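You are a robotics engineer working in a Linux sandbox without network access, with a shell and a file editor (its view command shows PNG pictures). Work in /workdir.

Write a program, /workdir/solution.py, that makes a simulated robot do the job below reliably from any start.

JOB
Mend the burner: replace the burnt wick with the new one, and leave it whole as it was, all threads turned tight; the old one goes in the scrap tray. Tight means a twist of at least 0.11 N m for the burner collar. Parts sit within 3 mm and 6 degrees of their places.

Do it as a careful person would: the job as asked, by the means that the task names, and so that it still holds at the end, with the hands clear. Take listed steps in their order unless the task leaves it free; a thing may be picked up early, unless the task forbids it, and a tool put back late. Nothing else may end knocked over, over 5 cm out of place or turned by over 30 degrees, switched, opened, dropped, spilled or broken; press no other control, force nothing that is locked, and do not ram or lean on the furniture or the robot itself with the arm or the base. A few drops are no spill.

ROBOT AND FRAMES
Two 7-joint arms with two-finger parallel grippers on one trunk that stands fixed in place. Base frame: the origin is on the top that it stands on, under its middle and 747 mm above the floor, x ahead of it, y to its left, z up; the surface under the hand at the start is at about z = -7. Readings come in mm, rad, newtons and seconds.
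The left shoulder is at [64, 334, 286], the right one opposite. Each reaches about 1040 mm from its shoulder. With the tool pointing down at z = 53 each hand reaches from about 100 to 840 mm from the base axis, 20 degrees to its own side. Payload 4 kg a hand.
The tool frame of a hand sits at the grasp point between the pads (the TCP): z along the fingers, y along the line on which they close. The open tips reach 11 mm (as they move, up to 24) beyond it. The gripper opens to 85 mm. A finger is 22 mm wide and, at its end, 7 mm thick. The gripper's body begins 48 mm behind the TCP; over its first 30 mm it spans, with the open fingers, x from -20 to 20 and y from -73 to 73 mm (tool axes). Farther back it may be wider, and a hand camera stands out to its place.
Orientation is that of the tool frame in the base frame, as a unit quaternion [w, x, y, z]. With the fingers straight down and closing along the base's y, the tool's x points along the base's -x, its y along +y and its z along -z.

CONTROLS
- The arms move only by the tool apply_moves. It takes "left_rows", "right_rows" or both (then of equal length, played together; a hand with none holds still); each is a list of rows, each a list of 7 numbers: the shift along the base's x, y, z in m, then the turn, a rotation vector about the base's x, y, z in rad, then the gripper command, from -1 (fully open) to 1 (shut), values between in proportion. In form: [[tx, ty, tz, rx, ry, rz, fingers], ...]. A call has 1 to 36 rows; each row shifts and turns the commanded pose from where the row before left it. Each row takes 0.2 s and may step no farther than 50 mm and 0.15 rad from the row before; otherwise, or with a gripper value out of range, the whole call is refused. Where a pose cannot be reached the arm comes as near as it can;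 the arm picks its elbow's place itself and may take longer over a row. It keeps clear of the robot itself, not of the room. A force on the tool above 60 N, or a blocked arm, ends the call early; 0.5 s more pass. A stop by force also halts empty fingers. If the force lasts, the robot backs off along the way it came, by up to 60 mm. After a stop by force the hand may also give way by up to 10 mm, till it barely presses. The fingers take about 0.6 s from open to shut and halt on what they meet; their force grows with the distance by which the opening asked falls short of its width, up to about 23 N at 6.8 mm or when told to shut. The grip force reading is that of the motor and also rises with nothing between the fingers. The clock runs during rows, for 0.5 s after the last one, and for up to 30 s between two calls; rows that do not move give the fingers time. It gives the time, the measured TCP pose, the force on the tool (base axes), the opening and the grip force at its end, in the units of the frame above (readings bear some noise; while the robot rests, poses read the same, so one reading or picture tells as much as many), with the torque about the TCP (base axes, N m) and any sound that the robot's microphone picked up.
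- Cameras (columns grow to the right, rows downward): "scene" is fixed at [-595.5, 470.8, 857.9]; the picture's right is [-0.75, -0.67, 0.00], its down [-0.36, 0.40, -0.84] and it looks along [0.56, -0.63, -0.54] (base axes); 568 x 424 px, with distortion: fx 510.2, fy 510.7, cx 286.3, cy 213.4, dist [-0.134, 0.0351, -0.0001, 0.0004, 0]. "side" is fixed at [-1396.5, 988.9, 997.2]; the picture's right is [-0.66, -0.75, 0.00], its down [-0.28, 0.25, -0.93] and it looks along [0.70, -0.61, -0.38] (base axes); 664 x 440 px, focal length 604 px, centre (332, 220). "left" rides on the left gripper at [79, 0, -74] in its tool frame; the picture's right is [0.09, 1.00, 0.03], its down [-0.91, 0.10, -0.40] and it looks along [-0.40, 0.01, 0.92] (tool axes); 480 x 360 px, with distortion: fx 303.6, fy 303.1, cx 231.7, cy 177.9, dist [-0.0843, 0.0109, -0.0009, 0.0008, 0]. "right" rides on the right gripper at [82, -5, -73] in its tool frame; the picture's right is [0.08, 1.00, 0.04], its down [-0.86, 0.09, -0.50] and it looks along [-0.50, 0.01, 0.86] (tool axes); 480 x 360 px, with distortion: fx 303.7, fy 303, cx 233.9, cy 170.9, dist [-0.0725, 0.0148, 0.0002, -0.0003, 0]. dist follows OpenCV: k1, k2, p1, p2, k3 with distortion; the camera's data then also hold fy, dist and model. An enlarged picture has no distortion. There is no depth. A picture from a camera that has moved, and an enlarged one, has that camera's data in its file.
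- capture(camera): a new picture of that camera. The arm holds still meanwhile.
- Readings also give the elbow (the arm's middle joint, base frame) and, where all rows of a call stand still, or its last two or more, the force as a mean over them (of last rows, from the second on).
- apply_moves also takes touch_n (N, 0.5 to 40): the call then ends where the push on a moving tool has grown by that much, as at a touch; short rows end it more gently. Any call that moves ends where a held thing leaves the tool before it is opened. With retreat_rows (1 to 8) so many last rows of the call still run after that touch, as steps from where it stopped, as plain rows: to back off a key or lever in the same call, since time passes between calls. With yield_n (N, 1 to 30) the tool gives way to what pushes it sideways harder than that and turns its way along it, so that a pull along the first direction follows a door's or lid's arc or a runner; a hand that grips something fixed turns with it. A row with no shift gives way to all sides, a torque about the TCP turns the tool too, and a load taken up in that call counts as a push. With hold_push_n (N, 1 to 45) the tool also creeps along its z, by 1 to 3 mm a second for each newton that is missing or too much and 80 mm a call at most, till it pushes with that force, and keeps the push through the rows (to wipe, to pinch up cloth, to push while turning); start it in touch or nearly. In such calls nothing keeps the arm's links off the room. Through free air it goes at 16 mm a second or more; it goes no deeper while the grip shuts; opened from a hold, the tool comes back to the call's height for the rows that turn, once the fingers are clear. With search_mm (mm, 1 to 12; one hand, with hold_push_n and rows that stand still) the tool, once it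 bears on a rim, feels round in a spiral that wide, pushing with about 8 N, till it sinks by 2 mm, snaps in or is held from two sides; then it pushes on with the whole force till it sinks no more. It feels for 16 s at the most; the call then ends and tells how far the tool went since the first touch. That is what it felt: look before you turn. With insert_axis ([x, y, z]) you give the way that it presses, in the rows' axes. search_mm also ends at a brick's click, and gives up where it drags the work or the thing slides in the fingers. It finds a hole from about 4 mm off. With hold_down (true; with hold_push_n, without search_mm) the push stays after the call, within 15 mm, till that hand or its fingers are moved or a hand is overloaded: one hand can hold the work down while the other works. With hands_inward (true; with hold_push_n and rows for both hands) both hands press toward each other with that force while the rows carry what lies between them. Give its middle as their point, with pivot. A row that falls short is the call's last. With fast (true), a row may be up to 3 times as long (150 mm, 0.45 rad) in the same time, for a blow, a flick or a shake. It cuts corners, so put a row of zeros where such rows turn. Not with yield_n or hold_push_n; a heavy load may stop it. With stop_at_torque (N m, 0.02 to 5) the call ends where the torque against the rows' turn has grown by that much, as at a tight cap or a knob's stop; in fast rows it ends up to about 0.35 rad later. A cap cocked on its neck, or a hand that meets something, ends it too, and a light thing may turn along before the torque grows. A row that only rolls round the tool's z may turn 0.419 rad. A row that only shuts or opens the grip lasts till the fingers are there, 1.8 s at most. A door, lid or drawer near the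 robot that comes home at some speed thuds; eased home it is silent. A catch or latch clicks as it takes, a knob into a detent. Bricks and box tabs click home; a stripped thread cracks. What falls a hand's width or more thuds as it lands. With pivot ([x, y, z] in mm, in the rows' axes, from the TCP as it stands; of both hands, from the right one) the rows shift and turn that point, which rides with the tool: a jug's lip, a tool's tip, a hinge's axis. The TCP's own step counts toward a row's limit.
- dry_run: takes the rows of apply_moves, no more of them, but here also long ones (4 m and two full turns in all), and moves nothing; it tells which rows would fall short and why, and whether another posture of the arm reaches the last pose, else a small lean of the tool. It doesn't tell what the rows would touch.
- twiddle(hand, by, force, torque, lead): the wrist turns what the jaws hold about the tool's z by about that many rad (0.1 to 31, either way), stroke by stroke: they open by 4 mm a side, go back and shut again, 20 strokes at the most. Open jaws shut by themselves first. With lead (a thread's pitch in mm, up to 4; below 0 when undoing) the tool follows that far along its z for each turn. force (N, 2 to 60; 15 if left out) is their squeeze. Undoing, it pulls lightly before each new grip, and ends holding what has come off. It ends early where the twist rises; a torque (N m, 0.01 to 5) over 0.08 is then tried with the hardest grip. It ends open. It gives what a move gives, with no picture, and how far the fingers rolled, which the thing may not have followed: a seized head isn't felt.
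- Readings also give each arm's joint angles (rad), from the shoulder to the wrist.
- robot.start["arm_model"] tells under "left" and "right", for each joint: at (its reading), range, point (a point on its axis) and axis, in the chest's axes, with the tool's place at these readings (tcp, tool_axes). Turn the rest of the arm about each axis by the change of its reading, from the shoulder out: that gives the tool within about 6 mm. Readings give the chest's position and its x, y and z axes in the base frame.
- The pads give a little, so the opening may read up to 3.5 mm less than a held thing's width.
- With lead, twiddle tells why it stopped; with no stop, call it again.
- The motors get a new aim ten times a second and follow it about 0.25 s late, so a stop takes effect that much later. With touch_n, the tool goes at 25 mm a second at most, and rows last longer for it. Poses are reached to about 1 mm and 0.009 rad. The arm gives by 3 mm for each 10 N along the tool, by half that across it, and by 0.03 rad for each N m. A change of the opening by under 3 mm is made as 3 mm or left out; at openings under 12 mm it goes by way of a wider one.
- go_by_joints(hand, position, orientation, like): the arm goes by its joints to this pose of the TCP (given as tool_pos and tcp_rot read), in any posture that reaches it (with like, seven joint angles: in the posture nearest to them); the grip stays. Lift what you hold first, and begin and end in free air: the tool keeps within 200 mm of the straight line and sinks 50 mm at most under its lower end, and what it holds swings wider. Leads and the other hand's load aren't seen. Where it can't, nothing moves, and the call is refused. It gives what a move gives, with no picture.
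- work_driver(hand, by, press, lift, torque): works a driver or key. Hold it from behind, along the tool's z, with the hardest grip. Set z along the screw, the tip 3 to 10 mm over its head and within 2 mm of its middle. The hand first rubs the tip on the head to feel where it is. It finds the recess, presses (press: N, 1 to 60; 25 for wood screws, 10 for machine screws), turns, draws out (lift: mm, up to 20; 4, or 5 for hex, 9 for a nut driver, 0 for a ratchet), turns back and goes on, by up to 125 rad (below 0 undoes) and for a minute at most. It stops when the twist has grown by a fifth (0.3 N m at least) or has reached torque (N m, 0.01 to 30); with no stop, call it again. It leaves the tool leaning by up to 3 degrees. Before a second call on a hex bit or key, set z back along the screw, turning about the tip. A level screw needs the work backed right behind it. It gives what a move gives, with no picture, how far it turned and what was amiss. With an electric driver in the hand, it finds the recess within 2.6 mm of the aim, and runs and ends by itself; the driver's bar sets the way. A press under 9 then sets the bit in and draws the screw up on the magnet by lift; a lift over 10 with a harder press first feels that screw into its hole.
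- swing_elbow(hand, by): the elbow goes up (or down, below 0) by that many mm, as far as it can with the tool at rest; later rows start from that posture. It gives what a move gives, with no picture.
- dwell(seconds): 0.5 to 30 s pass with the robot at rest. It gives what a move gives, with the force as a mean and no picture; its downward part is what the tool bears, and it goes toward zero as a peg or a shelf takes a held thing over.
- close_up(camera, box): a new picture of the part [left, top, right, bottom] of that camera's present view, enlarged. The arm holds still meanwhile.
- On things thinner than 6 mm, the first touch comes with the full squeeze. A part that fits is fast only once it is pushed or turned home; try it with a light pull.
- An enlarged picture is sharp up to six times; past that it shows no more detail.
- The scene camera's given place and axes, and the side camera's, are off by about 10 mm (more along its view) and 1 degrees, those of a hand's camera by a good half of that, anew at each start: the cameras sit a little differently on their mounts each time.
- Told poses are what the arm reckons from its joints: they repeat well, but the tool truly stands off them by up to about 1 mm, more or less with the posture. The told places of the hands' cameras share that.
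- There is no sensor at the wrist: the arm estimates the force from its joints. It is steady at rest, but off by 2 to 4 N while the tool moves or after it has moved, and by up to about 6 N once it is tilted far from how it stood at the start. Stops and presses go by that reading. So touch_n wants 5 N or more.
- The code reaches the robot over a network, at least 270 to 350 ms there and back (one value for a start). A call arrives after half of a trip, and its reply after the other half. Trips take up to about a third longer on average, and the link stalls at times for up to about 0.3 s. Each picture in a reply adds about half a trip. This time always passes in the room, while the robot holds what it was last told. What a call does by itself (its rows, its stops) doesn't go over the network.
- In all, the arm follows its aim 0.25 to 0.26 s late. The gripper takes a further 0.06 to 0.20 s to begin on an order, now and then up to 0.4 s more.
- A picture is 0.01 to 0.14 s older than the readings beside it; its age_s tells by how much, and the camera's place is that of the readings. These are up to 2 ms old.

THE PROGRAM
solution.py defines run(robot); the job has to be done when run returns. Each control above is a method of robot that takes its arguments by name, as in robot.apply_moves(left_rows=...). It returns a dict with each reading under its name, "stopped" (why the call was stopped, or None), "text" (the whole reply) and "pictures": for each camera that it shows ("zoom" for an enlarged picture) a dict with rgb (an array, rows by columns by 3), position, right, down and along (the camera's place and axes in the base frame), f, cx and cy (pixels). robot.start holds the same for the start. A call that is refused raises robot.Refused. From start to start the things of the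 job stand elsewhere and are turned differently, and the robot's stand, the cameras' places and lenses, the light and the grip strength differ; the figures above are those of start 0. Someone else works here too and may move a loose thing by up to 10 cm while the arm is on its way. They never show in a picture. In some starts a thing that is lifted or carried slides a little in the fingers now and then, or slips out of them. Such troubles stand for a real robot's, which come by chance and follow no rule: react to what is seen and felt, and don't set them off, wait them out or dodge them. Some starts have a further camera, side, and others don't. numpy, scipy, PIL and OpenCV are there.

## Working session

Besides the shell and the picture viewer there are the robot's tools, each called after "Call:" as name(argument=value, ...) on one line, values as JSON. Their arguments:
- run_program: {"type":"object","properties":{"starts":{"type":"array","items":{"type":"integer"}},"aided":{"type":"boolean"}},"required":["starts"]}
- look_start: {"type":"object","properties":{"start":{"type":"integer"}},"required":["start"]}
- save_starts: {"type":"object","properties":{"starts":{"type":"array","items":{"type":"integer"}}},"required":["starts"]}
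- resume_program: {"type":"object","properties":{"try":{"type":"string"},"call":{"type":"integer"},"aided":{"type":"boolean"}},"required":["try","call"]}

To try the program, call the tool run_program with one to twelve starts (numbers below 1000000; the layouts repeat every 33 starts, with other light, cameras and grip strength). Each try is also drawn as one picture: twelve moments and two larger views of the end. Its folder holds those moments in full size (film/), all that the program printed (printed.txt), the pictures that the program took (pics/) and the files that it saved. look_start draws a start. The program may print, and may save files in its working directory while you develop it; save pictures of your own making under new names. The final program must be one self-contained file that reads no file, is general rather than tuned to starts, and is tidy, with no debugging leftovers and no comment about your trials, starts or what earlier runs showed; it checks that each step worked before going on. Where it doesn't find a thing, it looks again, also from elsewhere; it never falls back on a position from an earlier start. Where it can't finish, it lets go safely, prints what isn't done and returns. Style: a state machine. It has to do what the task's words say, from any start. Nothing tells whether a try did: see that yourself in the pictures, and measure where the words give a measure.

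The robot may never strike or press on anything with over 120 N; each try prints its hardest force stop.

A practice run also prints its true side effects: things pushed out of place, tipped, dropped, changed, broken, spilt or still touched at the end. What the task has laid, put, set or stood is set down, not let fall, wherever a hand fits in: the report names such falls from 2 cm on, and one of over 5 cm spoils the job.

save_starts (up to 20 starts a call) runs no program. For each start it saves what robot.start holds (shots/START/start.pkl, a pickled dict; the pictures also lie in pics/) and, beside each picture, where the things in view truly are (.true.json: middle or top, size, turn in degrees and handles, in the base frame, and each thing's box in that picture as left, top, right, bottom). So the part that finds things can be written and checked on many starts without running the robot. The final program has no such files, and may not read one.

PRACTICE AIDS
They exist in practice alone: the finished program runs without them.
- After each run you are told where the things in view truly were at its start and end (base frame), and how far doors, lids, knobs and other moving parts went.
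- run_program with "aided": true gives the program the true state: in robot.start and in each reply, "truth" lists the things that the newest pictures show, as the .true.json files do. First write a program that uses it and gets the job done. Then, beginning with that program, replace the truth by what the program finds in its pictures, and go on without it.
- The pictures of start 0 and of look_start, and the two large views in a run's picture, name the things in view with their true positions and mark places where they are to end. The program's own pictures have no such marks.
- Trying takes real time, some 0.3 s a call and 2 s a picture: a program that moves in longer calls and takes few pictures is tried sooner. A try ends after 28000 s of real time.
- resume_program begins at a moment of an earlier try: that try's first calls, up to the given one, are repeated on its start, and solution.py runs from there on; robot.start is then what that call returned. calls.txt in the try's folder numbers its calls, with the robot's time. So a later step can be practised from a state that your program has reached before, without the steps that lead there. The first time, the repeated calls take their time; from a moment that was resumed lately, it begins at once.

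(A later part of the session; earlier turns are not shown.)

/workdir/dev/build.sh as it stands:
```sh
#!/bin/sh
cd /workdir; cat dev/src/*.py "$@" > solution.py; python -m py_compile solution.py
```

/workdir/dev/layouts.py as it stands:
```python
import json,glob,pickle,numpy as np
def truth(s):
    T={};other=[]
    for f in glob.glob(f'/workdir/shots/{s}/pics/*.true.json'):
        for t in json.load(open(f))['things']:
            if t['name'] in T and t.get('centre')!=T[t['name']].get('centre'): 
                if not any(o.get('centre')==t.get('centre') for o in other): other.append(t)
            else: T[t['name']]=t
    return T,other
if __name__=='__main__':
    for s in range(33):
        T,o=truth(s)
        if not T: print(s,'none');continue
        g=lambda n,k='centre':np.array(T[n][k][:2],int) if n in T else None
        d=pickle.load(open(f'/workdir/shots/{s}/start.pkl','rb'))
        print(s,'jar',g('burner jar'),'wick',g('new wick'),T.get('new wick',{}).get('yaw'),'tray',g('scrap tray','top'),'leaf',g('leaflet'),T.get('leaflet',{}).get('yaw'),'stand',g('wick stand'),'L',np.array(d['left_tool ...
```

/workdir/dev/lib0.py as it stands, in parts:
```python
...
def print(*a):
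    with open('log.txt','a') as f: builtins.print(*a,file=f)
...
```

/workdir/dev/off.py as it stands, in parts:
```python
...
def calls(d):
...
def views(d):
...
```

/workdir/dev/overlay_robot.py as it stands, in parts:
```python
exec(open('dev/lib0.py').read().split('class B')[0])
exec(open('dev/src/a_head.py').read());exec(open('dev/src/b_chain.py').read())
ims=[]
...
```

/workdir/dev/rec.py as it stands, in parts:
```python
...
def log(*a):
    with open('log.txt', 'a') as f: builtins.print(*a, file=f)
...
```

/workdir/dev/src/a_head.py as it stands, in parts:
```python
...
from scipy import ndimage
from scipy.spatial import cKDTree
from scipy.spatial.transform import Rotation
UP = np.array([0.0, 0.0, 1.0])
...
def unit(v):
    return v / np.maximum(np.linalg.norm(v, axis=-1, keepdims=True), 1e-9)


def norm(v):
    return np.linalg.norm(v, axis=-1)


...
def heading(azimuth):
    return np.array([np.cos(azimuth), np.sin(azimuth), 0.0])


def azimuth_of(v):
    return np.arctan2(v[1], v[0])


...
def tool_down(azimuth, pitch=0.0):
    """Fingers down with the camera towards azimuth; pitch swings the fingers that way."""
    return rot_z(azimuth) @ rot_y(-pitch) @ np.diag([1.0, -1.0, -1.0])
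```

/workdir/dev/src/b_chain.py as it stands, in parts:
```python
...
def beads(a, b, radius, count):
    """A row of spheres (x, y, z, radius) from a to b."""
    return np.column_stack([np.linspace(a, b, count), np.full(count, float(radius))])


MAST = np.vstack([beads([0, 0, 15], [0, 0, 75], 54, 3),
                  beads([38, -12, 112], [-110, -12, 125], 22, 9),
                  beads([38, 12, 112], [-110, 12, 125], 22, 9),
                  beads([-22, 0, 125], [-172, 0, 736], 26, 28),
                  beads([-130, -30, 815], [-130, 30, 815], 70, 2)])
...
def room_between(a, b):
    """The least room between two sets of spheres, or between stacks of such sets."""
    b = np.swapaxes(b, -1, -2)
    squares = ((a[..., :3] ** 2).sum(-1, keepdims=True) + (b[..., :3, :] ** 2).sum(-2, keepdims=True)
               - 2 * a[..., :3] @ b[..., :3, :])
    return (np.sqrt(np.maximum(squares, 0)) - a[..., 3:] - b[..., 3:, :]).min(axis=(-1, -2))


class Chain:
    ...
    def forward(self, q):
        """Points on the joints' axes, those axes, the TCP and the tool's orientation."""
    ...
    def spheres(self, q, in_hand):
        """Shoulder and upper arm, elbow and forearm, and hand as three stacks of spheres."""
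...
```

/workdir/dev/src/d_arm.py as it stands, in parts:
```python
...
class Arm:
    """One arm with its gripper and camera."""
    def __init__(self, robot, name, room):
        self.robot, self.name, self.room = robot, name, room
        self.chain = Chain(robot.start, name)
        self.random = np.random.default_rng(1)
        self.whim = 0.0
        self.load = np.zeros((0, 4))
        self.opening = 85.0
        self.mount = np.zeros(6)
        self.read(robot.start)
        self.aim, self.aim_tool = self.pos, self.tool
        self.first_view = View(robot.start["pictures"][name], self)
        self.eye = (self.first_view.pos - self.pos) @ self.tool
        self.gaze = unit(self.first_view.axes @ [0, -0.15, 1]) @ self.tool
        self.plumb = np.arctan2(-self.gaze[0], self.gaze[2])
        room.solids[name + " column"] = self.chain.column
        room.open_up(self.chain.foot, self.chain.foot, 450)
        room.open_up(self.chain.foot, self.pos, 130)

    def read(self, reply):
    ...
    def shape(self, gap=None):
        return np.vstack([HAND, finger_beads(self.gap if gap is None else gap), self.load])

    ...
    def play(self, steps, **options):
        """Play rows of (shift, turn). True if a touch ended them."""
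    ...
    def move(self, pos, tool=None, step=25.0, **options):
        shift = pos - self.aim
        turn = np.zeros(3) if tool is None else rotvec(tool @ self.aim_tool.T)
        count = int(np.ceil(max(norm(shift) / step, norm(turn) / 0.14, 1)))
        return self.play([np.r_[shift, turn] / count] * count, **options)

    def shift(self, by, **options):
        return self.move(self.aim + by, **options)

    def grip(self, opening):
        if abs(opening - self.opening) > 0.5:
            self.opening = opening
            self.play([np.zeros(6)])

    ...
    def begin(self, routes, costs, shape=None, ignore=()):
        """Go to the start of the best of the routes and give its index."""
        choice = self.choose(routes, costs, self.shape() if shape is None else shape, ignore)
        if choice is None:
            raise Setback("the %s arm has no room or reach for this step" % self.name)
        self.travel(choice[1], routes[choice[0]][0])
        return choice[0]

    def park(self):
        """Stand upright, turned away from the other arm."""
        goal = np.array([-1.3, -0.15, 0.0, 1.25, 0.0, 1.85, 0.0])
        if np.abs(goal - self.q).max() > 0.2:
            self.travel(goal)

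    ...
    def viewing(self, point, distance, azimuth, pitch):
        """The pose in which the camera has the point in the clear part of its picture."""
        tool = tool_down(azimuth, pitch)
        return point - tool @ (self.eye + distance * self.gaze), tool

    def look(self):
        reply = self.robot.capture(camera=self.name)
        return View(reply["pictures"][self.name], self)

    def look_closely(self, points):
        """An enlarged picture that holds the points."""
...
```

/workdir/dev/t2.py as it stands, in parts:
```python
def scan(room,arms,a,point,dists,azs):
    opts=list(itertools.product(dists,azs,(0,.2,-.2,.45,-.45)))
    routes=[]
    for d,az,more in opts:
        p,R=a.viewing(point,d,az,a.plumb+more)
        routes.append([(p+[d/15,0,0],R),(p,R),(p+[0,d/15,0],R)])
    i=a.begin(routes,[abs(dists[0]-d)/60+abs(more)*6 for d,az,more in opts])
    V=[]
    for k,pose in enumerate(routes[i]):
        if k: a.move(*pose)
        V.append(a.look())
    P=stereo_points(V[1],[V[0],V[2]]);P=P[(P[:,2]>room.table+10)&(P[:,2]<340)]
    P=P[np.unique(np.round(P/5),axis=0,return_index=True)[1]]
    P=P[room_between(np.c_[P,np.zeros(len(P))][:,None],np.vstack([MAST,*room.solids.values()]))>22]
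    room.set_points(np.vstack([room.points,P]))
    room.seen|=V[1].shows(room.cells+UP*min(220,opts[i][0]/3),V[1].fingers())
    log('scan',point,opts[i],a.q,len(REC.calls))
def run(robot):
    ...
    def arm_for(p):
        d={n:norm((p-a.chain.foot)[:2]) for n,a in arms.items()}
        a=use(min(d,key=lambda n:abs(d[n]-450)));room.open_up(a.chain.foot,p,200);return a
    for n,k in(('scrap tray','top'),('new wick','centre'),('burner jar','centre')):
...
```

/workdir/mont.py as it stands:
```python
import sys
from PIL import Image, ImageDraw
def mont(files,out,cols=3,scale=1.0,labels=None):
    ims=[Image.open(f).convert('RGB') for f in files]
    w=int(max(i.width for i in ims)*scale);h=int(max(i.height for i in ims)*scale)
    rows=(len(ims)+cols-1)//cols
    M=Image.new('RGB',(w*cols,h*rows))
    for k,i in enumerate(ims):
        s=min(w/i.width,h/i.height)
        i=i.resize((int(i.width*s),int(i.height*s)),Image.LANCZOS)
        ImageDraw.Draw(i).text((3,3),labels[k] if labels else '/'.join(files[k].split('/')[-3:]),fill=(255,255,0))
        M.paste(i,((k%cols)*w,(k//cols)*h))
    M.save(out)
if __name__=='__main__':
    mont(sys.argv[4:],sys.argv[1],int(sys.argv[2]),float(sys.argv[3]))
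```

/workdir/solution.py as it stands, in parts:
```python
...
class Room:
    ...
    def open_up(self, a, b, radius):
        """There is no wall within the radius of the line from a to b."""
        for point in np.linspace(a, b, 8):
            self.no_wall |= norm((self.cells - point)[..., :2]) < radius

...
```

Call:
run_program(starts=[21,0,2,4,5,9,11,12,13,17,26,31], aided=true)

```text
start 21: the program ran to its end; ended at 189 s after 94 calls; force stops 0; side effects: none; picture: runs/018_start21/film.png
truly, at the start (base frame, mm): burner jar middle [177.0, 200.0, 31.0], turned 56.0 degrees; new wick middle [171.0, 69.0, 8.0], turned -170.0 degrees; wind guard middle [177.0, 200.0, 68.0], turned 56.0 degrees; snuffer cap middle [177.0, 200.0, 88.0], turned 56.0 degrees; scrap tray top [107.0, -126.0, 4.0], turned 115.0 degrees
truly, at the end (base frame, mm): burner jar middle [177.0, 200.0, 31.0], turned 56.0 degrees; new wick middle [171.0, 69.0, 8.0], turned -170.0 degrees; wind guard middle [177.0, 200.0, 68.0], turned 56.0 degrees; snuffer cap middle [177.0, 200.0, 88.0], turned 56.0 degrees; burner collar middle [177.0, 200.0, 61.0], turned 56.0 degrees; scrap tray top [107.0, -126.0, 4.0], turned 115.0 degrees; wick stand middle [-5.0, 205.0, 18.0], turned -27.0 degrees; scrap tray middle [107.0, -126.0, 12.0], turned 115.0 degrees

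start 0: the program ran to its end; ended at 241 s after 118 calls; force stops 0; side effects: none; picture: runs/018_start0/film.png
truly, at the start (base frame, mm): burner jar middle [45.0, -189.0, 28.0], turned -104.0 degrees; new wick middle [-9.0, -544.0, 2.0], turned 118.0 degrees; wind guard middle [45.0, -189.0, 69.0], turned -104.0 degrees; snuffer cap middle [45.0, -189.0, 91.0], turned -104.0 degrees; scrap tray top [193.0, -90.0, -3.0], turned -104.0 degrees; leaflet middle [435.0, -317.0, 131.0], turned -77.0 degrees; mould carton middle [626.0, 137.0, 31.0], turned -100.0 degrees; thumb nut middle [449.0, 185.0, 17.0], turned -41.0 degrees; rubber pad middle [329.0, 167.0, 9.0], turned -44.0 degrees; thumb nut middle [413.0, 216.0, 17.0], turned -41.0 degrees; wooden block middle [329.0, 167.0, -1.0], turned -44.0 degrees
truly, at the end (base frame, mm): burner jar middle [45.0, -189.0, 28.0], turned -104.0 degrees; new wick middle [-9.0, -544.0, 2.0], turned 118.0 degrees; wind guard middle [45.0, -189.0, 69.0], turned -104.0 degrees; snuffer cap middle [45.0, -189.0, 91.0], turned -104.0 degrees; burner collar middle [45.0, -189.0, 61.0], turned -104.0 degrees; scrap tray top [193.0, -90.0, -3.0], turned -104.0 degrees; scrap tray middle [193.0, -90.0, 5.0], turned -104.0 degrees; wick stand middle [140.0, -491.0, 14.0], turned -121.0 degrees

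start 2: the program ran to its end; ended at 153 s after 83 calls; force stops 0; side effects: none; picture: runs/018_start2/film.png
truly, at the start (base frame, mm): burner jar middle [563.0, -587.0, 27.0], turned -58.0 degrees; new wick middle [455.0, -500.0, 2.0], turned -172.0 degrees; wind guard middle [563.0, -587.0, 66.0], turned -58.0 degrees; snuffer cap middle [563.0, -587.0, 87.0], turned -58.0 degrees; burner collar middle [563.0, -587.0, 59.0], turned -58.0 degrees; burnt wick middle [563.0, -587.0, 47.0], turned -58.0 degrees; scrap tray top [411.0, -346.0, -2.0], turned -46.0 degrees; thumb nut middle [357.0, -23.0, 19.0], turned -34.0 degrees; rubber pad middle [416.0, -105.0, 10.0], turned -28.0 degrees; wick stand middle [617.0, -710.0, 14.0], turned -106.0 degrees; wooden block middle [416.0, -105.0, 0.0], turned -28.0 degrees; mould carton middle [518.0, 96.0, 28.0], turned -56.0 degrees; thumb nut middle [315.0, 5.0, 19.0], turned -34.0 degrees; guide pin middle [280.0, 29.0, 19.0], turned -34.0 degrees; pin block middle [302.0, 14.0, 2.0], turned -34.0 degrees; scrap tray middle [411.0, -346.0, 7.0], turned -46.0 degrees
truly, at the end (base frame, mm): burner jar middle [563.0, -587.0, 27.0], turned -58.0 degrees; new wick middle [455.0, -500.0, 2.0], turned -172.0 degrees; wind guard middle [563.0, -587.0, 66.0], turned -58.0 degrees; snuffer cap middle [563.0, -587.0, 87.0], turned -58.0 degrees; burner collar middle [563.0, -587.0, 59.0], turned -58.0 degrees; burnt wick middle [563.0, -587.0, 47.0], turned -58.0 degrees; scrap tray top [411.0, -346.0, -2.0], turned -46.0 degrees; wick stand middle [617.0, -710.0, 14.0], turned -106.0 degrees; leaflet middle [764.0, -398.0, 135.0], turned -41.0 degrees; scrap tray middle [411.0, -346.0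, 7.0], turned -46.0 degrees

start 4: the program ran to its end; ended at 166 s after 83 calls; force stops 0; side effects: none; picture: runs/018_start4/film.png
truly, at the start (base frame, mm): burner jar middle [199.0, -562.0, 28.0], turned -77.0 degrees; new wick middle [311.0, -647.0, 3.0], turned 168.0 degrees; wind guard middle [199.0, -562.0, 66.0], turned -77.0 degrees; snuffer cap middle [199.0, -562.0, 87.0], turned -77.0 degrees; burner collar middle [199.0, -562.0, 59.0], turned -77.0 degrees; burnt wick middle [199.0, -562.0, 47.0], turned -77.0 degrees; scrap tray top [315.0, -404.0, -2.0], turned -83.0 degrees; wick stand middle [337.0, -867.0, 14.0], turned -87.0 degrees; guide pin middle [326.0, 6.0, 20.0], turned -100.0 degrees; thumb nut middle [318.0, -36.0, 19.0], turned -100.0 degrees; guide pin middle [334.0, 48.0, 20.0], turned -100.0 degrees; thumb nut middle [309.0, -86.0, 19.0], turned -100.0 degrees; pin block middle [321.0, -20.0, 3.0], turned -100.0 degrees; leaflet middle [534.0, 236.0, 129.0], turned -78.0 degrees; mould carton middle [631.0, -125.0, 30.0], turned -105.0 degrees; rubber pad middle [383.0, -174.0, 10.0], turned -78.0 degrees
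truly, at the end (base frame, mm): burner jar middle [199.0, -562.0, 28.0], turned -77.0 degrees; new wick middle [311.0, -647.0, 3.0], turned 168.0 degrees; wind guard middle [199.0, -562.0, 66.0], turned -77.0 degrees; snuffer cap middle [199.0, -562.0, 87.0], turned -77.0 degrees; burner collar middle [199.0, -562.0, 59.0], turned -77.0 degrees; burnt wick middle [199.0, -562.0, 47.0], turned -77.0 degrees; scrap tray top [315.0, -404.0, -2.0], turned -83.0 degrees; scrap tray middle [315.0, -404.0, 6.0], turned -83.0 degrees; wick stand middle [337.0, -867.0, 14.0], turned -87.0 degrees

start 5: the program ran to its end; ended at 26 s after 13 calls; force stops 0; side effects: none; picture: runs/018_start5/film.png
truly, at the start (base frame, mm): burner jar middle [547.0, -640.0, 34.0], turned -38.0 degrees; new wick middle [458.0, -585.0, 7.0], turned 93.0 degrees; wind guard middle [547.0, -640.0, 75.0], turned -38.0 degrees; snuffer cap middle [547.0, -640.0, 98.0], turned -38.0 degrees; burner collar middle [547.0, -640.0, 67.0], turned -38.0 degrees; burnt wick middle [547.0, -640.0, 55.0], turned -38.0 degrees; scrap tray top [444.0, -367.0, 3.0], turned -44.0 degrees; scrap tray middle [444.0, -367.0, 12.0], turned -44.0 degrees; rubber pad middle [395.0, -136.0, 14.0], turned -48.0 degrees; thumb nut middle [316.0, -41.0, 22.0], turned -19.0 degrees; wooden block middle [395.0, -136.0, 4.0], turned -48.0 degrees; mould carton middle [621.0, 42.0, 43.0], turned -49.0 degrees; thumb nut middle [271.0, -25.0, 22.0], turned -19.0 degrees; leaflet middle [723.0, -524.0, 125.0], turned -45.0 degrees; guide pin middle [233.0, -11.0, 22.0], turned -19.0 degrees; pin block middle [257.0, -20.0, 6.0], turned -19.0 degrees
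truly, at the end (base frame, mm): burner jar middle [547.0, -640.0, 34.0], turned -38.0 degrees; new wick middle [458.0, -585.0, 7.0], turned 93.0 degrees; wind guard middle [547.0, -640.0, 75.0], turned -38.0 degrees; snuffer cap middle [547.0, -640.0, 98.0], turned -38.0 degrees; scrap tray top [444.0, -367.0, 3.0], turned -44.0 degrees
CRASH l)
    ~~~~~~~~~~~^^^^^^
  File "solution.py", line 401, in travel
    raise (Slipped if "left the tool" in self.reply["stopped"] else Setback)(self.reply["stopped"])
<run_path>.Setback: stopped (left hand): the arm was blocked (hand on something outside); the commanded pose is now the measured one

start 9: the program ran to its end; ended at 158 s after 77 calls; force stops 0; side effects: none; picture: runs/018_start9/film.png
truly, at the start (base frame, mm): burner jar middle [259.0, -298.0, 29.0], turned -63.0 degrees; new wick middle [144.0, -392.0, 5.0], turned 122.0 degrees; wind guard middle [259.0, -298.0, 67.0], turned -63.0 degrees; snuffer cap middle [259.0, -298.0, 88.0], turned -63.0 degrees; burner collar middle [259.0, -298.0, 60.0], turned -63.0 degrees; scrap tray top [266.0, -14.0, 0.0], turned -96.0 degrees; leaflet middle [500.0, -148.0, 133.0], turned -96.0 degrees; wick stand middle [286.0, -485.0, 16.0], turned -55.0 degrees; mould carton middle [607.0, 215.0, 29.0], turned -92.0 degrees; rubber pad middle [370.0, 178.0, 11.0], turned -86.0 degrees; scrap tray middle [266.0, -14.0, 9.0], turned -96.0 degrees; thumb nut middle [360.0, 247.0, 20.0], turned -86.0 degrees; thumb nut middle [357.0, 297.0, 20.0], turned -86.0 degrees
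truly, at the end (base frame, mm): burner jar middle [259.0, -298.0, 29.0], turned -63.0 degrees; new wick middle [144.0, -392.0, 5.0], turned 122.0 degrees; wind guard middle [259.0, -298.0, 67.0], turned -63.0 degrees; snuffer cap middle [259.0, -298.0, 88.0], turned -63.0 degrees; burner collar middle [259.0, -298.0, 60.0], turned -63.0 degrees; scrap tray top [266.0, -14.0, 0.0], turned -96.0 degrees; wick stand middle [286.0, -485.0, 16.0], turned -55.0 degrees; leaflet middle [500.0, -148.0, 133.0], turned -96.0 degrees; scrap tray middle [266.0, -14.0, 9.0], turned -96.0 degrees

start 11: the program ran to its end; ended at 157 s after 76 calls; force stops 0; side effects: none; picture: runs/018_start11/film.png
truly, at the start (base frame, mm): burner jar middle [214.0, -378.0, 29.0], turned 5.0 degrees; new wick middle [345.0, -276.0, 5.0], turned -125.0 degrees; wind guard middle [214.0, -378.0, 65.0], turned 5.0 degrees; snuffer cap middle [214.0, -378.0, 85.0], turned 5.0 degrees; burner collar middle [214.0, -378.0, 58.0], turned 5.0 degrees; scrap tray top [262.0, -136.0, 1.0], turned -67.0 degrees; wick stand middle [251.0, -572.0, 16.0], turned -129.0 degrees; leaflet middle [513.0, -178.0, 125.0], turned -79.0 degrees; rubber pad middle [325.0, 105.0, 12.0], turned -78.0 degrees; mould carton middle [544.0, 201.0, 30.0], turned -83.0 degrees; wooden block middle [325.0, 105.0, 3.0], turned -78.0 degrees; thumb nut middle [357.0, 190.0, 20.0], turned -50.0 degrees; scrap tray middle [262.0, -136.0, 9.0], turned -67.0 degrees; thumb nut middle [328.0, 226.0, 20.0], turned -50.0 degrees
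truly, at the end (base frame, mm): burner jar middle [214.0, -378.0, 29.0], turned 5.0 degrees; new wick middle [345.0, -276.0, 5.0], turned -125.0 degrees; wind guard middle [214.0, -378.0, 65.0], turned 5.0 degrees; snuffer cap middle [214.0, -378.0, 85.0], turned 5.0 degrees; burner collar middle [214.0, -378.0, 58.0], turned 5.0 degrees; scrap tray top [262.0, -136.0, 1.0], turned -67.0 degrees; scrap tray middle [262.0, -136.0, 9.0], turned -67.0 degrees; wick stand middle [251.0, -572.0, 16.0], turned -129.0 degrees; leaflet middle [513.0, -178.0, 125.0], turned -79.0 degrees

start 12: the program ran to its end; ended at 192 s after 92 calls; force stops 0; side effects: none; picture: runs/018_start12/film.png
truly, at the start (base frame, mm): burner jar middle [141.0, 41.0, 29.0], turned -129.0 degrees; new wick middle [38.0, -216.0, 3.0], turned -173.0 degrees; wind guard middle [141.0, 41.0, 68.0], turned -129.0 degrees; snuffer cap middle [141.0, 41.0, 90.0], turned -129.0 degrees; burnt wick middle [141.0, 41.0, 48.0], turned -129.0 degrees; scrap tray top [170.0, -104.0, -2.0], turned 4.0 degrees; leaflet middle [371.0, 77.0, 122.0], turned -87.0 degrees; wick stand middle [218.0, -253.0, 15.0], turned 105.0 degrees; rubber pad middle [342.0, 392.0, 9.0], turned -87.0 degrees; mould carton middle [575.0, 475.0, 57.0], turned -48.0 degrees; thumb nut middle [336.0, 493.0, 18.0], turned -122.0 degrees; scrap tray middle [170.0, -104.0, 6.0], turned 4.0 degrees
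truly, at the end (base frame, mm): burner jar middle [141.0, 41.0, 29.0], turned -129.0 degrees; new wick middle [38.0, -216.0, 3.0], turned -173.0 degrees; wind guard middle [141.0, 41.0, 68.0], turned -129.0 degrees; snuffer cap middle [141.0, 41.0, 90.0], turned -129.0 degrees; burner collar middle [141.0, 41.0, 61.0], turned -129.0 degrees; burnt wick middle [141.0, 41.0, 48.0], turned -129.0 degrees; scrap tray top [170.0, -104.0, -2.0], turned 4.0 degrees; leaflet middle [371.0, 77.0, 122.0], turned -87.0 degrees; scrap tray middle [170.0, -104.0, 6.0], turned 4.0 degrees; wick stand middle [218.0, -253.0, 15.0], turned 105.0 degrees

start 13: the program ran to its end; ended at 162 s after 83 calls; force stops 0; side effects: none; picture: runs/018_start13/film.png
truly, at the start (base frame, mm): 
truly, at the end (base frame, mm):

start 17: the program ran to its end; ended at 190 s after 98 calls; force stops 0; side effects: none; picture: runs/018_start17/film.png
truly, at the start (base frame, mm): burner jar middle [99.0, -36.0, 32.0], turned -73.0 degrees; new wick middle [327.0, -301.0, 5.0], turned 7.0 degrees; wind guard middle [99.0, -36.0, 74.0], turned -73.0 degrees; snuffer cap middle [99.0, -36.0, 97.0], turned -73.0 degrees; burner collar middle [99.0, -36.0, 66.0], turned -73.0 degrees; burnt wick middle [99.0, -36.0, 53.0], turned -73.0 degrees; scrap tray top [238.0, -50.0, 0.0], turned 96.0 degrees; leaflet middle [493.0, -113.0, 134.0], turned -73.0 degrees; wick stand middle [177.0, -248.0, 18.0], turned -131.0 degrees; scrap tray middle [238.0, -50.0, 8.0], turned 96.0 degrees
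truly, at the end (base frame, mm): burner jar middle [99.0, -36.0, 32.0], turned -73.0 degrees; new wick middle [327.0, -301.0, 5.0], turned 7.0 degrees; wind guard middle [99.0, -36.0, 74.0], turned -73.0 degrees; snuffer cap middle [99.0, -36.0, 97.0], turned -73.0 degrees; burner collar middle [99.0, -36.0, 66.0], turned -73.0 degrees; burnt wick middle [99.0, -36.0, 53.0], turned -73.0 degrees; scrap tray top [238.0, -50.0, 0.0], turned 96.0 degrees; scrap tray middle [238.0, -50.0, 8.0], turned 96.0 degrees; wick stand middle [177.0, -248.0, 18.0], turned -131.0 degrees

start 26: the program ran to its end; ended at 154 s after 75 calls; force stops 0; side effects: none; picture: runs/018_start26/film.png
truly, at the start (base frame, mm): burner jar middle [316.0, -89.0, 24.0], turned -129.0 degrees; new wick middle [251.0, -200.0, -1.0], turned -96.0 degrees; wind guard middle [316.0, -89.0, 63.0], turned -129.0 degrees; snuffer cap middle [316.0, -89.0, 85.0], turned -129.0 degrees; burner collar middle [316.0, -89.0, 56.0], turned -129.0 degrees; scrap tray top [122.0, -109.0, -6.0], turned -169.0 degrees; leaflet middle [458.0, 6.0, 120.0], turned -84.0 degrees; wick stand middle [218.0, -293.0, 10.0], turned -42.0 degrees
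truly, at the end (base frame, mm): burner jar middle [316.0, -89.0, 24.0], turned -129.0 degrees; new wick middle [251.0, -200.0, -1.0], turned -96.0 degrees; wind guard middle [316.0, -89.0, 63.0], turned -129.0 degrees; snuffer cap middle [316.0, -89.0, 85.0], turned -129.0 degrees; burner collar middle [316.0, -89.0, 56.0], turned -129.0 degrees; scrap tray top [122.0, -109.0, -6.0], turned -169.0 degrees; leaflet middle [458.0, 6.0, 120.0], turned -84.0 degrees; scrap tray middle [122.0, -109.0, 3.0], turned -169.0 degrees; wick stand middle [218.0, -293.0, 10.0], turned -42.0 degrees

start 31: the program ran to its end; ended at 225 s after 104 calls; force stops 0; side effects: none; picture: runs/018_start31/film.png
truly, at the start (base frame, mm): burner jar middle [197.0, -335.0, 32.0], turned -87.0 degrees; new wick middle [220.0, -436.0, 6.0], turned 42.0 degrees; wind guard middle [197.0, -335.0, 73.0], turned -87.0 degrees; snuffer cap middle [197.0, -335.0, 96.0], turned -87.0 degrees; burnt wick middle [197.0, -335.0, 53.0], turned -87.0 degrees; scrap tray top [287.0, -143.0, 1.0], turned -76.0 degrees; wick stand middle [339.0, -595.0, 18.0], turned -138.0 degrees; rubber pad middle [408.0, 49.0, 11.0], turned -58.0 degrees; leaflet middle [571.0, -285.0, 127.0], turned -70.0 degrees; wooden block middle [408.0, 49.0, 2.0], turned -58.0 degrees; mould carton middle [568.0, 147.0, 33.0], turned -136.0 degrees; scrap tray middle [287.0, -143.0, 10.0], turned -76.0 degrees; thumb nut middle [333.0, 206.0, 19.0], turned -109.0 degrees
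truly, at the end (base frame, mm): burner jar middle [197.0, -335.0, 32.0], turned -87.0 degrees; new wick middle [220.0, -436.0, 6.0], turned 42.0 degrees; wind guard middle [197.0, -335.0, 73.0], turned -87.0 degrees; snuffer cap middle [197.0, -335.0, 96.0], turned -87.0 degrees; burner collar middle [197.0, -335.0, 66.0], turned -87.0 degrees; burnt wick middle [197.0, -335.0, 53.0], turned -87.0 degrees; scrap tray top [287.0, -143.0, 1.0], turned -76.0 degrees; scrap tray middle [287.0, -143.0, 10.0], turned -76.0 degrees; leaflet middle [571.0, -285.0, 127.0], turned -70.0 degrees; wick stand middle [339.0, -595.0, 18.0], turned -138.0 degrees
```

```bash
cd /workdir; grep -v "^scan\|^cal\|^cpu" runs/018*/log.txt | cut -c1-250 | head -30
```

```text
runs/018_start11/log.txt:240 the left arm has no room or reach for this step
runs/018_start11/log.txt:240 the left arm has no room or reach for this step
runs/018_start11/log.txt:240 the left arm has no room or reach for this step
runs/018_start11/log.txt:145 the left arm has no room or reach for this step
runs/018_start11/log.txt:145 the left arm has no room or reach for this step
runs/018_start11/log.txt:145 the left arm has no room or reach for this step
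runs/018_start5/log.txt:Traceback (most recent call last):
runs/018_start5/log.txt:  File "solution.py", line 610, in run
runs/018_start5/log.txt:    try: _inner_run(REC)
runs/018_start5/log.txt:         ~~~~~~~~~~^^^^^
runs/018_start5/log.txt:  File "solution.py", line 557, in run
runs/018_start5/log.txt:    scan(room,arms,use('left' if y>0 else 'right'),np.array([290.,y,room.table]),(600,540,480),(np.pi/2,-np.pi/2))
runs/018_start5/log.txt:                   ~~~^^^^^^^^^^^^^^^^^^^^^^^^^^^^
runs/018_start5/log.txt:  File "solution.py", line 555, in use
runs/018_start5/log.txt:    arms['left' if n=='right' else 'right'].park();return arms[n]
runs/018_start5/log.txt:    ~~~~~~~~~~~~~~~~~~~~~~~~~~~~~~~~~~~~~~~~~~~~^^
runs/018_start5/log.txt:  File "solution.py", line 415, in park
runs/018_start5/log.txt:    self.travel(goal)
runs/018_start5/log.txt:    ~~~~~~~~~~~^^^^^^
runs/018_start5/log.txt:  File "solution.py", line 401, in travel
runs/018_start5/log.txt:    raise (Slipped if "left the tool" in self.reply["stopped"] else Setback)(self.reply["stopped"])
runs/018_start5/log.txt:<run_path>.Setback: stopped (left hand): the arm was blocked (hand on something outside); the commanded pose is now the measured one
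runs/018_start5/log.txt:
```

```bash
cd /workdir; cat > dev/o2.py <<'E'
exec(open('/workdir/dev/off.py').read())
for name,k,r in calls('runs/018_start5')[-5:]: print(name,r['left_tool_pos'],r['left_joint angles'],r['left_contact_force'])
for n in (2,5,6,4,32,21):
    d=pickle.load(open(f'shots/{n}/start.pkl','rb'));print(n,d['left_elbow'],d['pictures']['scene']['position'])
E
python dev/o2.py; ls runs/018_start5/film; python mont.py pics/m1.png 3 1.0 $(ls runs/018_start5/film/* | tail -3) shots/5/pics/000_scene.png shots/6/pics/000_scene.png  $(ls runs/018_start5/pics/*left.png | tail -1)
```

```text
00_0s.png
01_0s.png
02_6s.png
03_6s.png
04_13s.png
05_13s.png
06_19s.png
07_19s.png
08_24s.png
09_24s.png
10_26s.png
11_26s.pngTraceback (most recent call last):
  File "/workdir/dev/o2.py", line 2, in <module>
    for name,k,r in calls('runs/018_start5')[-5:]: print(name,r['left_tool_pos'],r['left_joint angles'],r['left_contact_force'])
                                                              ~^^^^^^^^^^^^^^^^^
KeyError: 'left_tool_pos'
```

View /workdir/pics/m1.png

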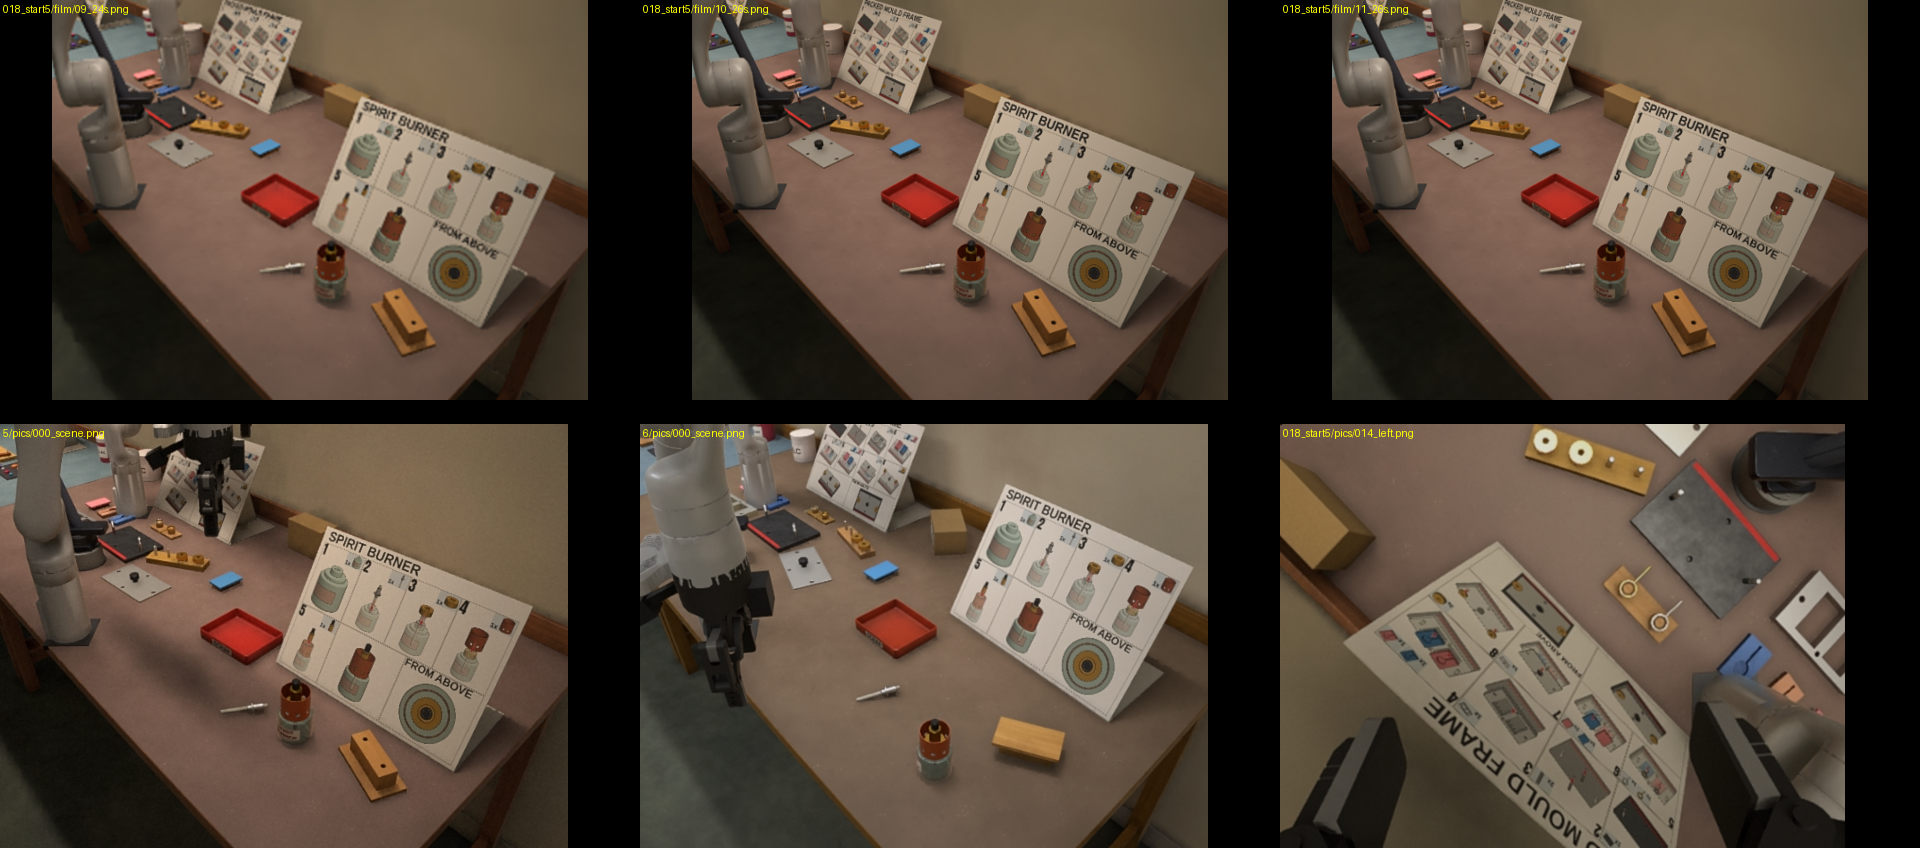

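```bash
cd /workdir
cat > dev/src/c_room.py <<'E'


# ---------------------------------------------------------------- the surroundings

class Room:
    """The table's height, points seen on things, and the places that are still unknown."""

    CELL, SPAN, TALLEST, AMPLE = 20.0, 1700.0, 310.0, 45.0

    def __init__(self):
        self.table = 0.0
        self.solids = {}
        self.set_points(np.zeros((0, 3)))
        line = np.arange(-self.SPAN, self.SPAN, self.CELL) + self.CELL / 2
        self.cells = np.stack(np.meshgrid(line, line, [0.0], indexing="ij"), -1)[:, :, 0]
        self.seen = np.zeros(self.cells.shape[:2], bool)
        self.corners = np.zeros((0, 2))
        self.widen(MAST)

    def set_points(self, points):
        self.points, self.tree = points, cKDTree(points)

    def widen(self, spheres):
        """These spheres are inside the room, and so is all that lies between them."""
        round_about = np.array([heading(a)[:2] for a in np.arange(12) * np.pi / 6])
        places = spheres[:, None, :2] + spheres[:, None, 3:] * round_about
        hull = ConvexHull(np.vstack([self.corners, places.reshape(-1, 2)]))
        self.corners, self.walls = hull.points[hull.vertices], hull.equations

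    def cell(self, points):
        index = ((points[..., :2] + self.SPAN) / self.CELL).astype(int)
        return index[..., 0], index[..., 1]

    def clearance(self, spheres, ignore=()):
        """The least room, up to AMPLE, that each of a stack of sets of spheres has."""
        roof = np.where(self.seen[self.cell(spheres)], self.table, self.TALLEST)
        indoors = -(spheres[..., :2] @ self.walls[:, :2].T + self.walls[:, 2]).max(-1)
        room = np.minimum(np.minimum(spheres[..., 2] - roof, indoors) - spheres[..., 3], self.AMPLE)
        low = spheres[..., 2] - spheres[..., 3] < self.TALLEST + 2 * self.AMPLE
        near = self.tree.query(spheres[low][:, :3], distance_upper_bound=55 + self.AMPLE)[0]
        room[low] = np.minimum(room[low], near - spheres[low][:, 3])
        solids = [MAST] + [solid for name, solid in self.solids.items() if name not in ignore]
        return np.minimum(room.min(-1), room_between(spheres, np.vstack(solids)))
E
python - <<'E'
def sub(f,a,b):
    s=open(f).read();assert a in s,(f,a);open(f,'w').write(s.replace(a,b))
sub('dev/src/a_head.py','import cKDTree','import ConvexHull, cKDTree')
sub('dev/src/d_arm.py','''        room.open_up(self.chain.foot, self.chain.foot, 450)
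        room.open_up(self.chain.foot, self.pos, 130)
''','''        room.widen(np.vstack([room.solids[name] + [0, 0, 0, 15], [*self.chain.foot, 220]]))
''')
sub('dev/src/d_arm.py','''        """Stand upright, turned away from the other arm."""
        goal = np.array([-1.3, -0.15, 0.0, 1.25, 0.0, 1.85, 0.0])
        if np.abs(goal - self.q).max() > 0.2:''','''        """Stand upright, out of the other arm's way."""
        goal = np.array([1.0, -0.33, 0.0, 0.6, 0.0, 0.4, 0.0])
        if norm(self.chain.forward(goal[None])[2] - self.pos) > 30:''')
sub('dev/t2.py','room.open_up(a.chain.foot,p,200);','')
sub('dev/t2.py','P=P[(P[:,2]>room.table+10)&(P[:,2]<340)]','P=P[(P[:,2]>-40)&(P[:,2]<340)];W=P[::5]-30*unit(P[::5]-point);room.widen(np.c_[W,np.zeros(len(W))]);P=P[P[:,2]>room.table+10]')
E
cat > dev/sub.py <<'E'
def sub(f,a,b,n=1):
    f=f if '/' in f else __import__('glob').glob(f'/workdir/dev/src/{f}_*.py')[0]
    s=open(f).read();assert s.count(a)>=1,(f,a);assert n==0 or s.count(a)==n,(f,a,s.count(a));open(f,'w').write(s.replace(a,b))
E
sed -n '1,/^def run/p' dev/t2.py | sed '$d' > dev/t3.py; cat >> dev/t3.py <<'E'
def run(robot):
    room=Room();arms={n:Arm(robot,n,room) for n in('left','right')}
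    T=REC.T;AZ=np.arange(24)*np.pi/12
    for a in arms.values():
        a.grip(85); a.move(np.r_[a.pos[:2],390]) if a.pos[2]<385 else None
    z0=T['burner jar']['foot_top_z'][0];room.table=z0;S=(T['snuffer cap']['foot_top_z'][1]-z0)/120.5
    a=arms['left'];b=arms['right']
    scan(room,arms,a,np.array([290.,100,0]),(600,540,480),(np.pi/2,-np.pi/2));a.park()
    for y in(-130,-360): scan(room,arms,b,np.array([290.,y,0]),(600,540,480),(np.pi/2,-np.pi/2))
    J=lambda:np.r_[T['burner jar']['centre'][:2],z0]
    room.set_points(room.points[(room.points[:,2]>z0+45)&(norm((room.points-J())[:,:2])>55)])
    room.solids['jar']=beads(J()+30*UP,J()+100*UP,33,3)
    o=[(d,z,p) for d in(250,300) for z in AZ for p in (-1.0,-.9,-.8)]
    i=b.begin([[b.viewing(J()+80*UP,*x)] for x in o],[(1+x[2])*10 for x in o]);log(o[i],S)
    del room.solids['jar']
    def side(z,r=26): b.look_closely(J()+UP*z+r*np.vstack([np.eye(3),-np.eye(3)]))
    def top(z,r=36): a.look_closely(J()+UP*z+r*np.vstack([np.eye(3),-np.eye(3)]))
    side(60,68);side(100);side(70)
    i=a.begin([[(J()+UP*240,tool_down(z)),(J()+UP*85,tool_down(z))] for z in AZ],[abs(np.sin(z-o[i][1]))*3 for z in AZ])
    u=heading(azimuth_of(a.chain.foot-J())-.45);p1=J()+u*85;p2=J()+u*150
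    log('park',p1,p2)
    def H(p,z,**k): return a.move(p+UP*z,**k)
    H(J(),150);top(90);a.grip(35);H(J(),120.5*S+10);a.grip(0);H(J(),120.5*S+62);a.look();side(120.5*S+28,30);H(p2,120.5*S+62);H(p2,45.5*S+11);a.grip(35);H(p2,120);a.grip(75);a.look();H(p2,170)
    H(J(),150);top(80);H(J(),97*S);a.grip(50*S-4);H(J(),97*S+55);a.look();side(80);side(60,35);side(97*S+30,34);H(p1,97*S+55);H(p1,43*S+1);a.grip(75);H(p1,120);a.look();H(p1,150);H(J(),150);top(80)
    b.park()
    rel=[0]
    def tr(tag):
        j,c=T['burner jar'],T['burner collar'];rel[0]+=(c['yaw']-j['yaw']-rel[0]+180)%360-180
        log(tag,len(REC.calls),'p',a.pos-J(),'F',a.force,'Tz',a.torque[2],'gap',a.gap,'| jar',j['centre'],j['yaw'],'col',c['foot_top_z'],c['tilt'],'rel',rel[0])
    def turn(t,F,wait=3): a.play([np.zeros(6)]*wait+[np.r_[0,0,0,0,0,t/np.ceil(abs(t)/.2)]]*int(np.ceil(abs(t)/.2)),hold_push_n=F)
    def ease(n=4): a.play([np.zeros(6)]*n,hold_push_n=1);a.aim[2]=a.pos[2]
    zg=63*S+24
    i=a.begin([[(J()+UP*140,tool_down(z))]+[(J()+UP*zg,tool_down(z+k*1.5)) for k in range(4)] for z in AZ],AZ*0,a.shape(45));R0=a.aim_tool
    a.grip(45)
    for k in range(3):
        a.move(J()+UP*(zg+k),R0);a.grip(0)
        if k==0: turn(.4,12);tr('break');turn(-.0001,5)
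        for _ in range(2): turn(2.0 if k==0 else 2.2,5);tr('undo')
        ease()
        if k<2: a.grip(45)
    a.shift(UP*30,step=3);tr('lift');a.look();a.shift(UP*30);a.move(a.aim,tool_down(AZ[i]+2.2));a.look()
    p3=J()+heading(azimuth_of(u)+.8)*80
    a.move(np.r_[p3[:2],a.aim[2]]);H(p3,27.5);a.grip(50);H(p3,110);a.look();H(p3,150);H(J(),150);top(80)
    q=a.q;pose=a.aim.copy(),a.aim_tool
    room.solids['jar']=beads(J()+30*UP,J()+100*UP,33,3)
    i=b.begin([[b.viewing(J()+80*UP,*x)] for x in o],[(1+x[2])*10 for x in o]);del room.solids['jar']
    a.begin([[(J()+UP*150,tool_down(z)),(J()+UP*85,tool_down(z))] for z in AZ],[abs(np.sin(z-o[i][1]))*3 for z in AZ])
    side(80);a.grip(30);H(J(),80*S+24);a.grip(0);log('sleeve',a.gap);a.shift(UP*22,step=5);side(85);a.shift(UP*45,step=10);a.look();top(90);side(75);side(120,40);a.shift(UP*60);top(65,30);tr('wick')
E
dev/build.sh dev/t3.py dev/rec.py; python - <<'E'
import sys;sys.path.insert(0,'dev')
from layouts import truth
for s in (0,2,3,4,5,11,17,20,21,24,31):
    T,_=truth(s);print(s,[T[n]['size'][1:] for n in('burner jar','wind guard','snuffer cap','new wick','burner collar') if n in T])
E
```

```text
0 [[60.0, 70.0], [50.0, 43.0], [19.0, 45.0], [22.0, 86.0]]
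2 [[57.0, 67.0], [48.0, 41.0], [18.0, 43.0], [21.0, 82.0], [31.0, 14.0]]
3 [[63.0, 73.0], [53.0, 45.0], [19.0, 48.0], [23.0, 90.0]]
4 [[57.0, 66.0], [48.0, 41.0], [18.0, 43.0], [21.0, 81.0], [30.0, 14.0]]
5 [[61.0, 72.0], [51.0, 44.0], [19.0, 46.0], [22.0, 87.0], [33.0, 15.0]]
11 [[54.0, 63.0], [45.0, 39.0], [17.0, 41.0], [20.0, 77.0], [29.0, 13.0]]
17 [[62.0, 72.0], [52.0, 45.0], [19.0, 47.0], [23.0, 88.0], [33.0, 15.0]]
20 [[60.0, 71.0], [51.0, 44.0], [19.0, 46.0], [22.0, 86.0], [32.0, 15.0]]
21 [[54.0, 63.0], [45.0, 39.0], [17.0, 41.0], [20.0, 77.0]]
24 [[55.0, 65.0], [47.0, 40.0], [17.0, 42.0], [20.0, 79.0], [30.0, 13.0]]
31 [[61.0, 71.0], [51.0, 44.0], [19.0, 46.0], [22.0, 87.0]]
```

Call:
run_program(starts=[20], aided=true)

```text
start 20: the program ran to its end; ended at 62 s after 31 calls; force stops 0; side effects: none; picture: runs/019_start20/film.png
truly, at the start (base frame, mm): burner jar middle [281.0, -193.0, 29.0], turned -67.0 degrees; new wick middle [194.0, -63.0, 2.0], turned -76.0 degrees; wind guard middle [281.0, -193.0, 69.0], turned -67.0 degrees; snuffer cap middle [281.0, -193.0, 92.0], turned -67.0 degrees; burner collar middle [281.0, -193.0, 62.0], turned -67.0 degrees; scrap tray top [276.0, 76.0, -2.0], turned -104.0 degrees; leaflet middle [488.0, -113.0, 121.0], turned -74.0 degrees; scrap tray middle [276.0, 76.0, 7.0], turned -104.0 degrees
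truly, at the end (base frame, mm): burner jar middle [281.0, -193.0, 29.0], turned -67.0 degrees; new wick middle [194.0, -63.0, 2.0], turned -76.0 degrees; wind guard middle [281.0, -193.0, 69.0], turned -67.0 degrees; snuffer cap middle [281.0, -193.0, 92.0], turned -67.0 degrees; burner collar middle [281.0, -193.0, 62.0], turned -67.0 degrees; burnt wick middle [281.0, -193.0, 49.0], turned -67.0 degrees; scrap tray top [276.0, 76.0, -2.0], turned -104.0 degrees; scrap tray middle [276.0, 76.0, 7.0], turned -104.0 degrees; leaflet middle [488.0, -113.0, 121.0], turned -74.0 degrees; wick stand middle [197.0, -374.0, 14.0], turned -98.0 degrees; rubber pad middle [386.0, 291.0, 9.0], turned -89.0 degrees; wooden block middle [386.0, 291.0, 0.0], turned -89.0 degrees
CRASH egin([[(J()+UP*240,tool_down(z)),(J()+UP*85,tool_down(z))] for z in AZ],[abs(np.sin(z-o[i][1]))*3 for z in AZ])
  File "solution.py", line 406, in begin
    raise Setback("the %s arm has no room or reach for this step" % self.name)
<run_path>.Setback: the left arm has no room or reach for this step
```

```bash
cd /workdir; cut -c1-220 runs/019*/log.txt | tail -22
```

```text
scan [290. 100.   0.] (540, -1.5707963267948966, -0.2) [ 0.91  0.07  0.29  1.33 -0.04  1.73  0.95] 10
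scan [ 290. -130.    0.] (600, 1.5707963267948966, 0) [ 0.4  -0.16 -0.01  1.43 -0.31  1.73  1.09] 19
scan [ 290. -360.    0.] (540, -1.5707963267948966, 0) [-1.29 -0.44 -1.14  1.51 -0.07  1.77 -1.42] 27
(250, np.float64(1.832595714594046), -1.0) 1.004149377593361
Traceback (most recent call last):
  File "solution.py", line 629, in run
    try: _inner_run(REC)
         ~~~~~~~~~~^^^^^
  File "solution.py", line 567, in run
    i=a.begin([[(J()+UP*240,tool_down(z)),(J()+UP*85,tool_down(z))] for z in AZ],[abs(np.sin(z-o[i][1]))*3 for z in AZ])
  File "solution.py", line 406, in begin
    raise Setback("the %s arm has no room or reach for this step" % self.name)
<run_path>.Setback: the left arm has no room or reach for this step

cpu 4.842042093
```

```bash
cd /workdir; sed -i 's/for d in(250,300) for z in AZ for p in/for d in(250,300) for z in AZ[16:21] for p in/' dev/t3.py; dev/build.sh dev/t3.py dev/rec.py
```

```text
(no output)
```

Call:
run_program(starts=[20], aided=true)

```text
start 20: the program ran to its end; ended at 143 s after 81 calls; force stops 0; side effects: the hand isn't clear of lamp collar; lamp collar was turned back after it was tightened; picture: runs/020_start20/film.png
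truly, at the start (base frame, mm): burner jar middle [281.0, -193.0, 29.0], turned -67.0 degrees; new wick middle [194.0, -63.0, 2.0], turned -76.0 degrees; wind guard middle [281.0, -193.0, 69.0], turned -67.0 degrees; snuffer cap middle [281.0, -193.0, 92.0], turned -67.0 degrees; burner collar middle [281.0, -193.0, 62.0], turned -67.0 degrees; scrap tray top [276.0, 76.0, -2.0], turned -104.0 degrees; leaflet middle [488.0, -113.0, 121.0], turned -74.0 degrees; scrap tray middle [276.0, 76.0, 7.0], turned -104.0 degrees
truly, at the end (base frame, mm): burner jar middle [281.0, -193.0, 29.0], turned -57.0 degrees; new wick middle [194.0, -63.0, 2.0], turned -76.0 degrees; wind guard middle [285.0, -108.0, 15.0], turned -67.0 degrees; snuffer cap middle [288.0, -43.0, 16.0], turned -66.0 degrees; burner collar middle [281.0, -193.0, 63.0], turned -177.0 degrees; burnt wick middle [281.0, -193.0, 49.0], turned -57.0 degrees; wick stand middle [197.0, -374.0, 14.0], turned -98.0 degrees; leaflet middle [488.0, -113.0, 121.0], turned -74.0 degrees; scrap tray middle [276.0, 76.0, 7.0], turned -104.0 degrees
CRASH ~^^^^^^^^^^^^^^^^^^
  File "solution.py", line 289, in move
    return self.play([np.r_[shift, turn] / count] * count, **options)
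           ~~~~~~~~~^^^^^^^^^^^^^^^^^^^^^^^^^^^^^^^^^^^^^^^^^^^^^^^^^
  File "solution.py", line 280, in play
    raise Setback(stopped)
<run_path>.Setback: out of reach
```

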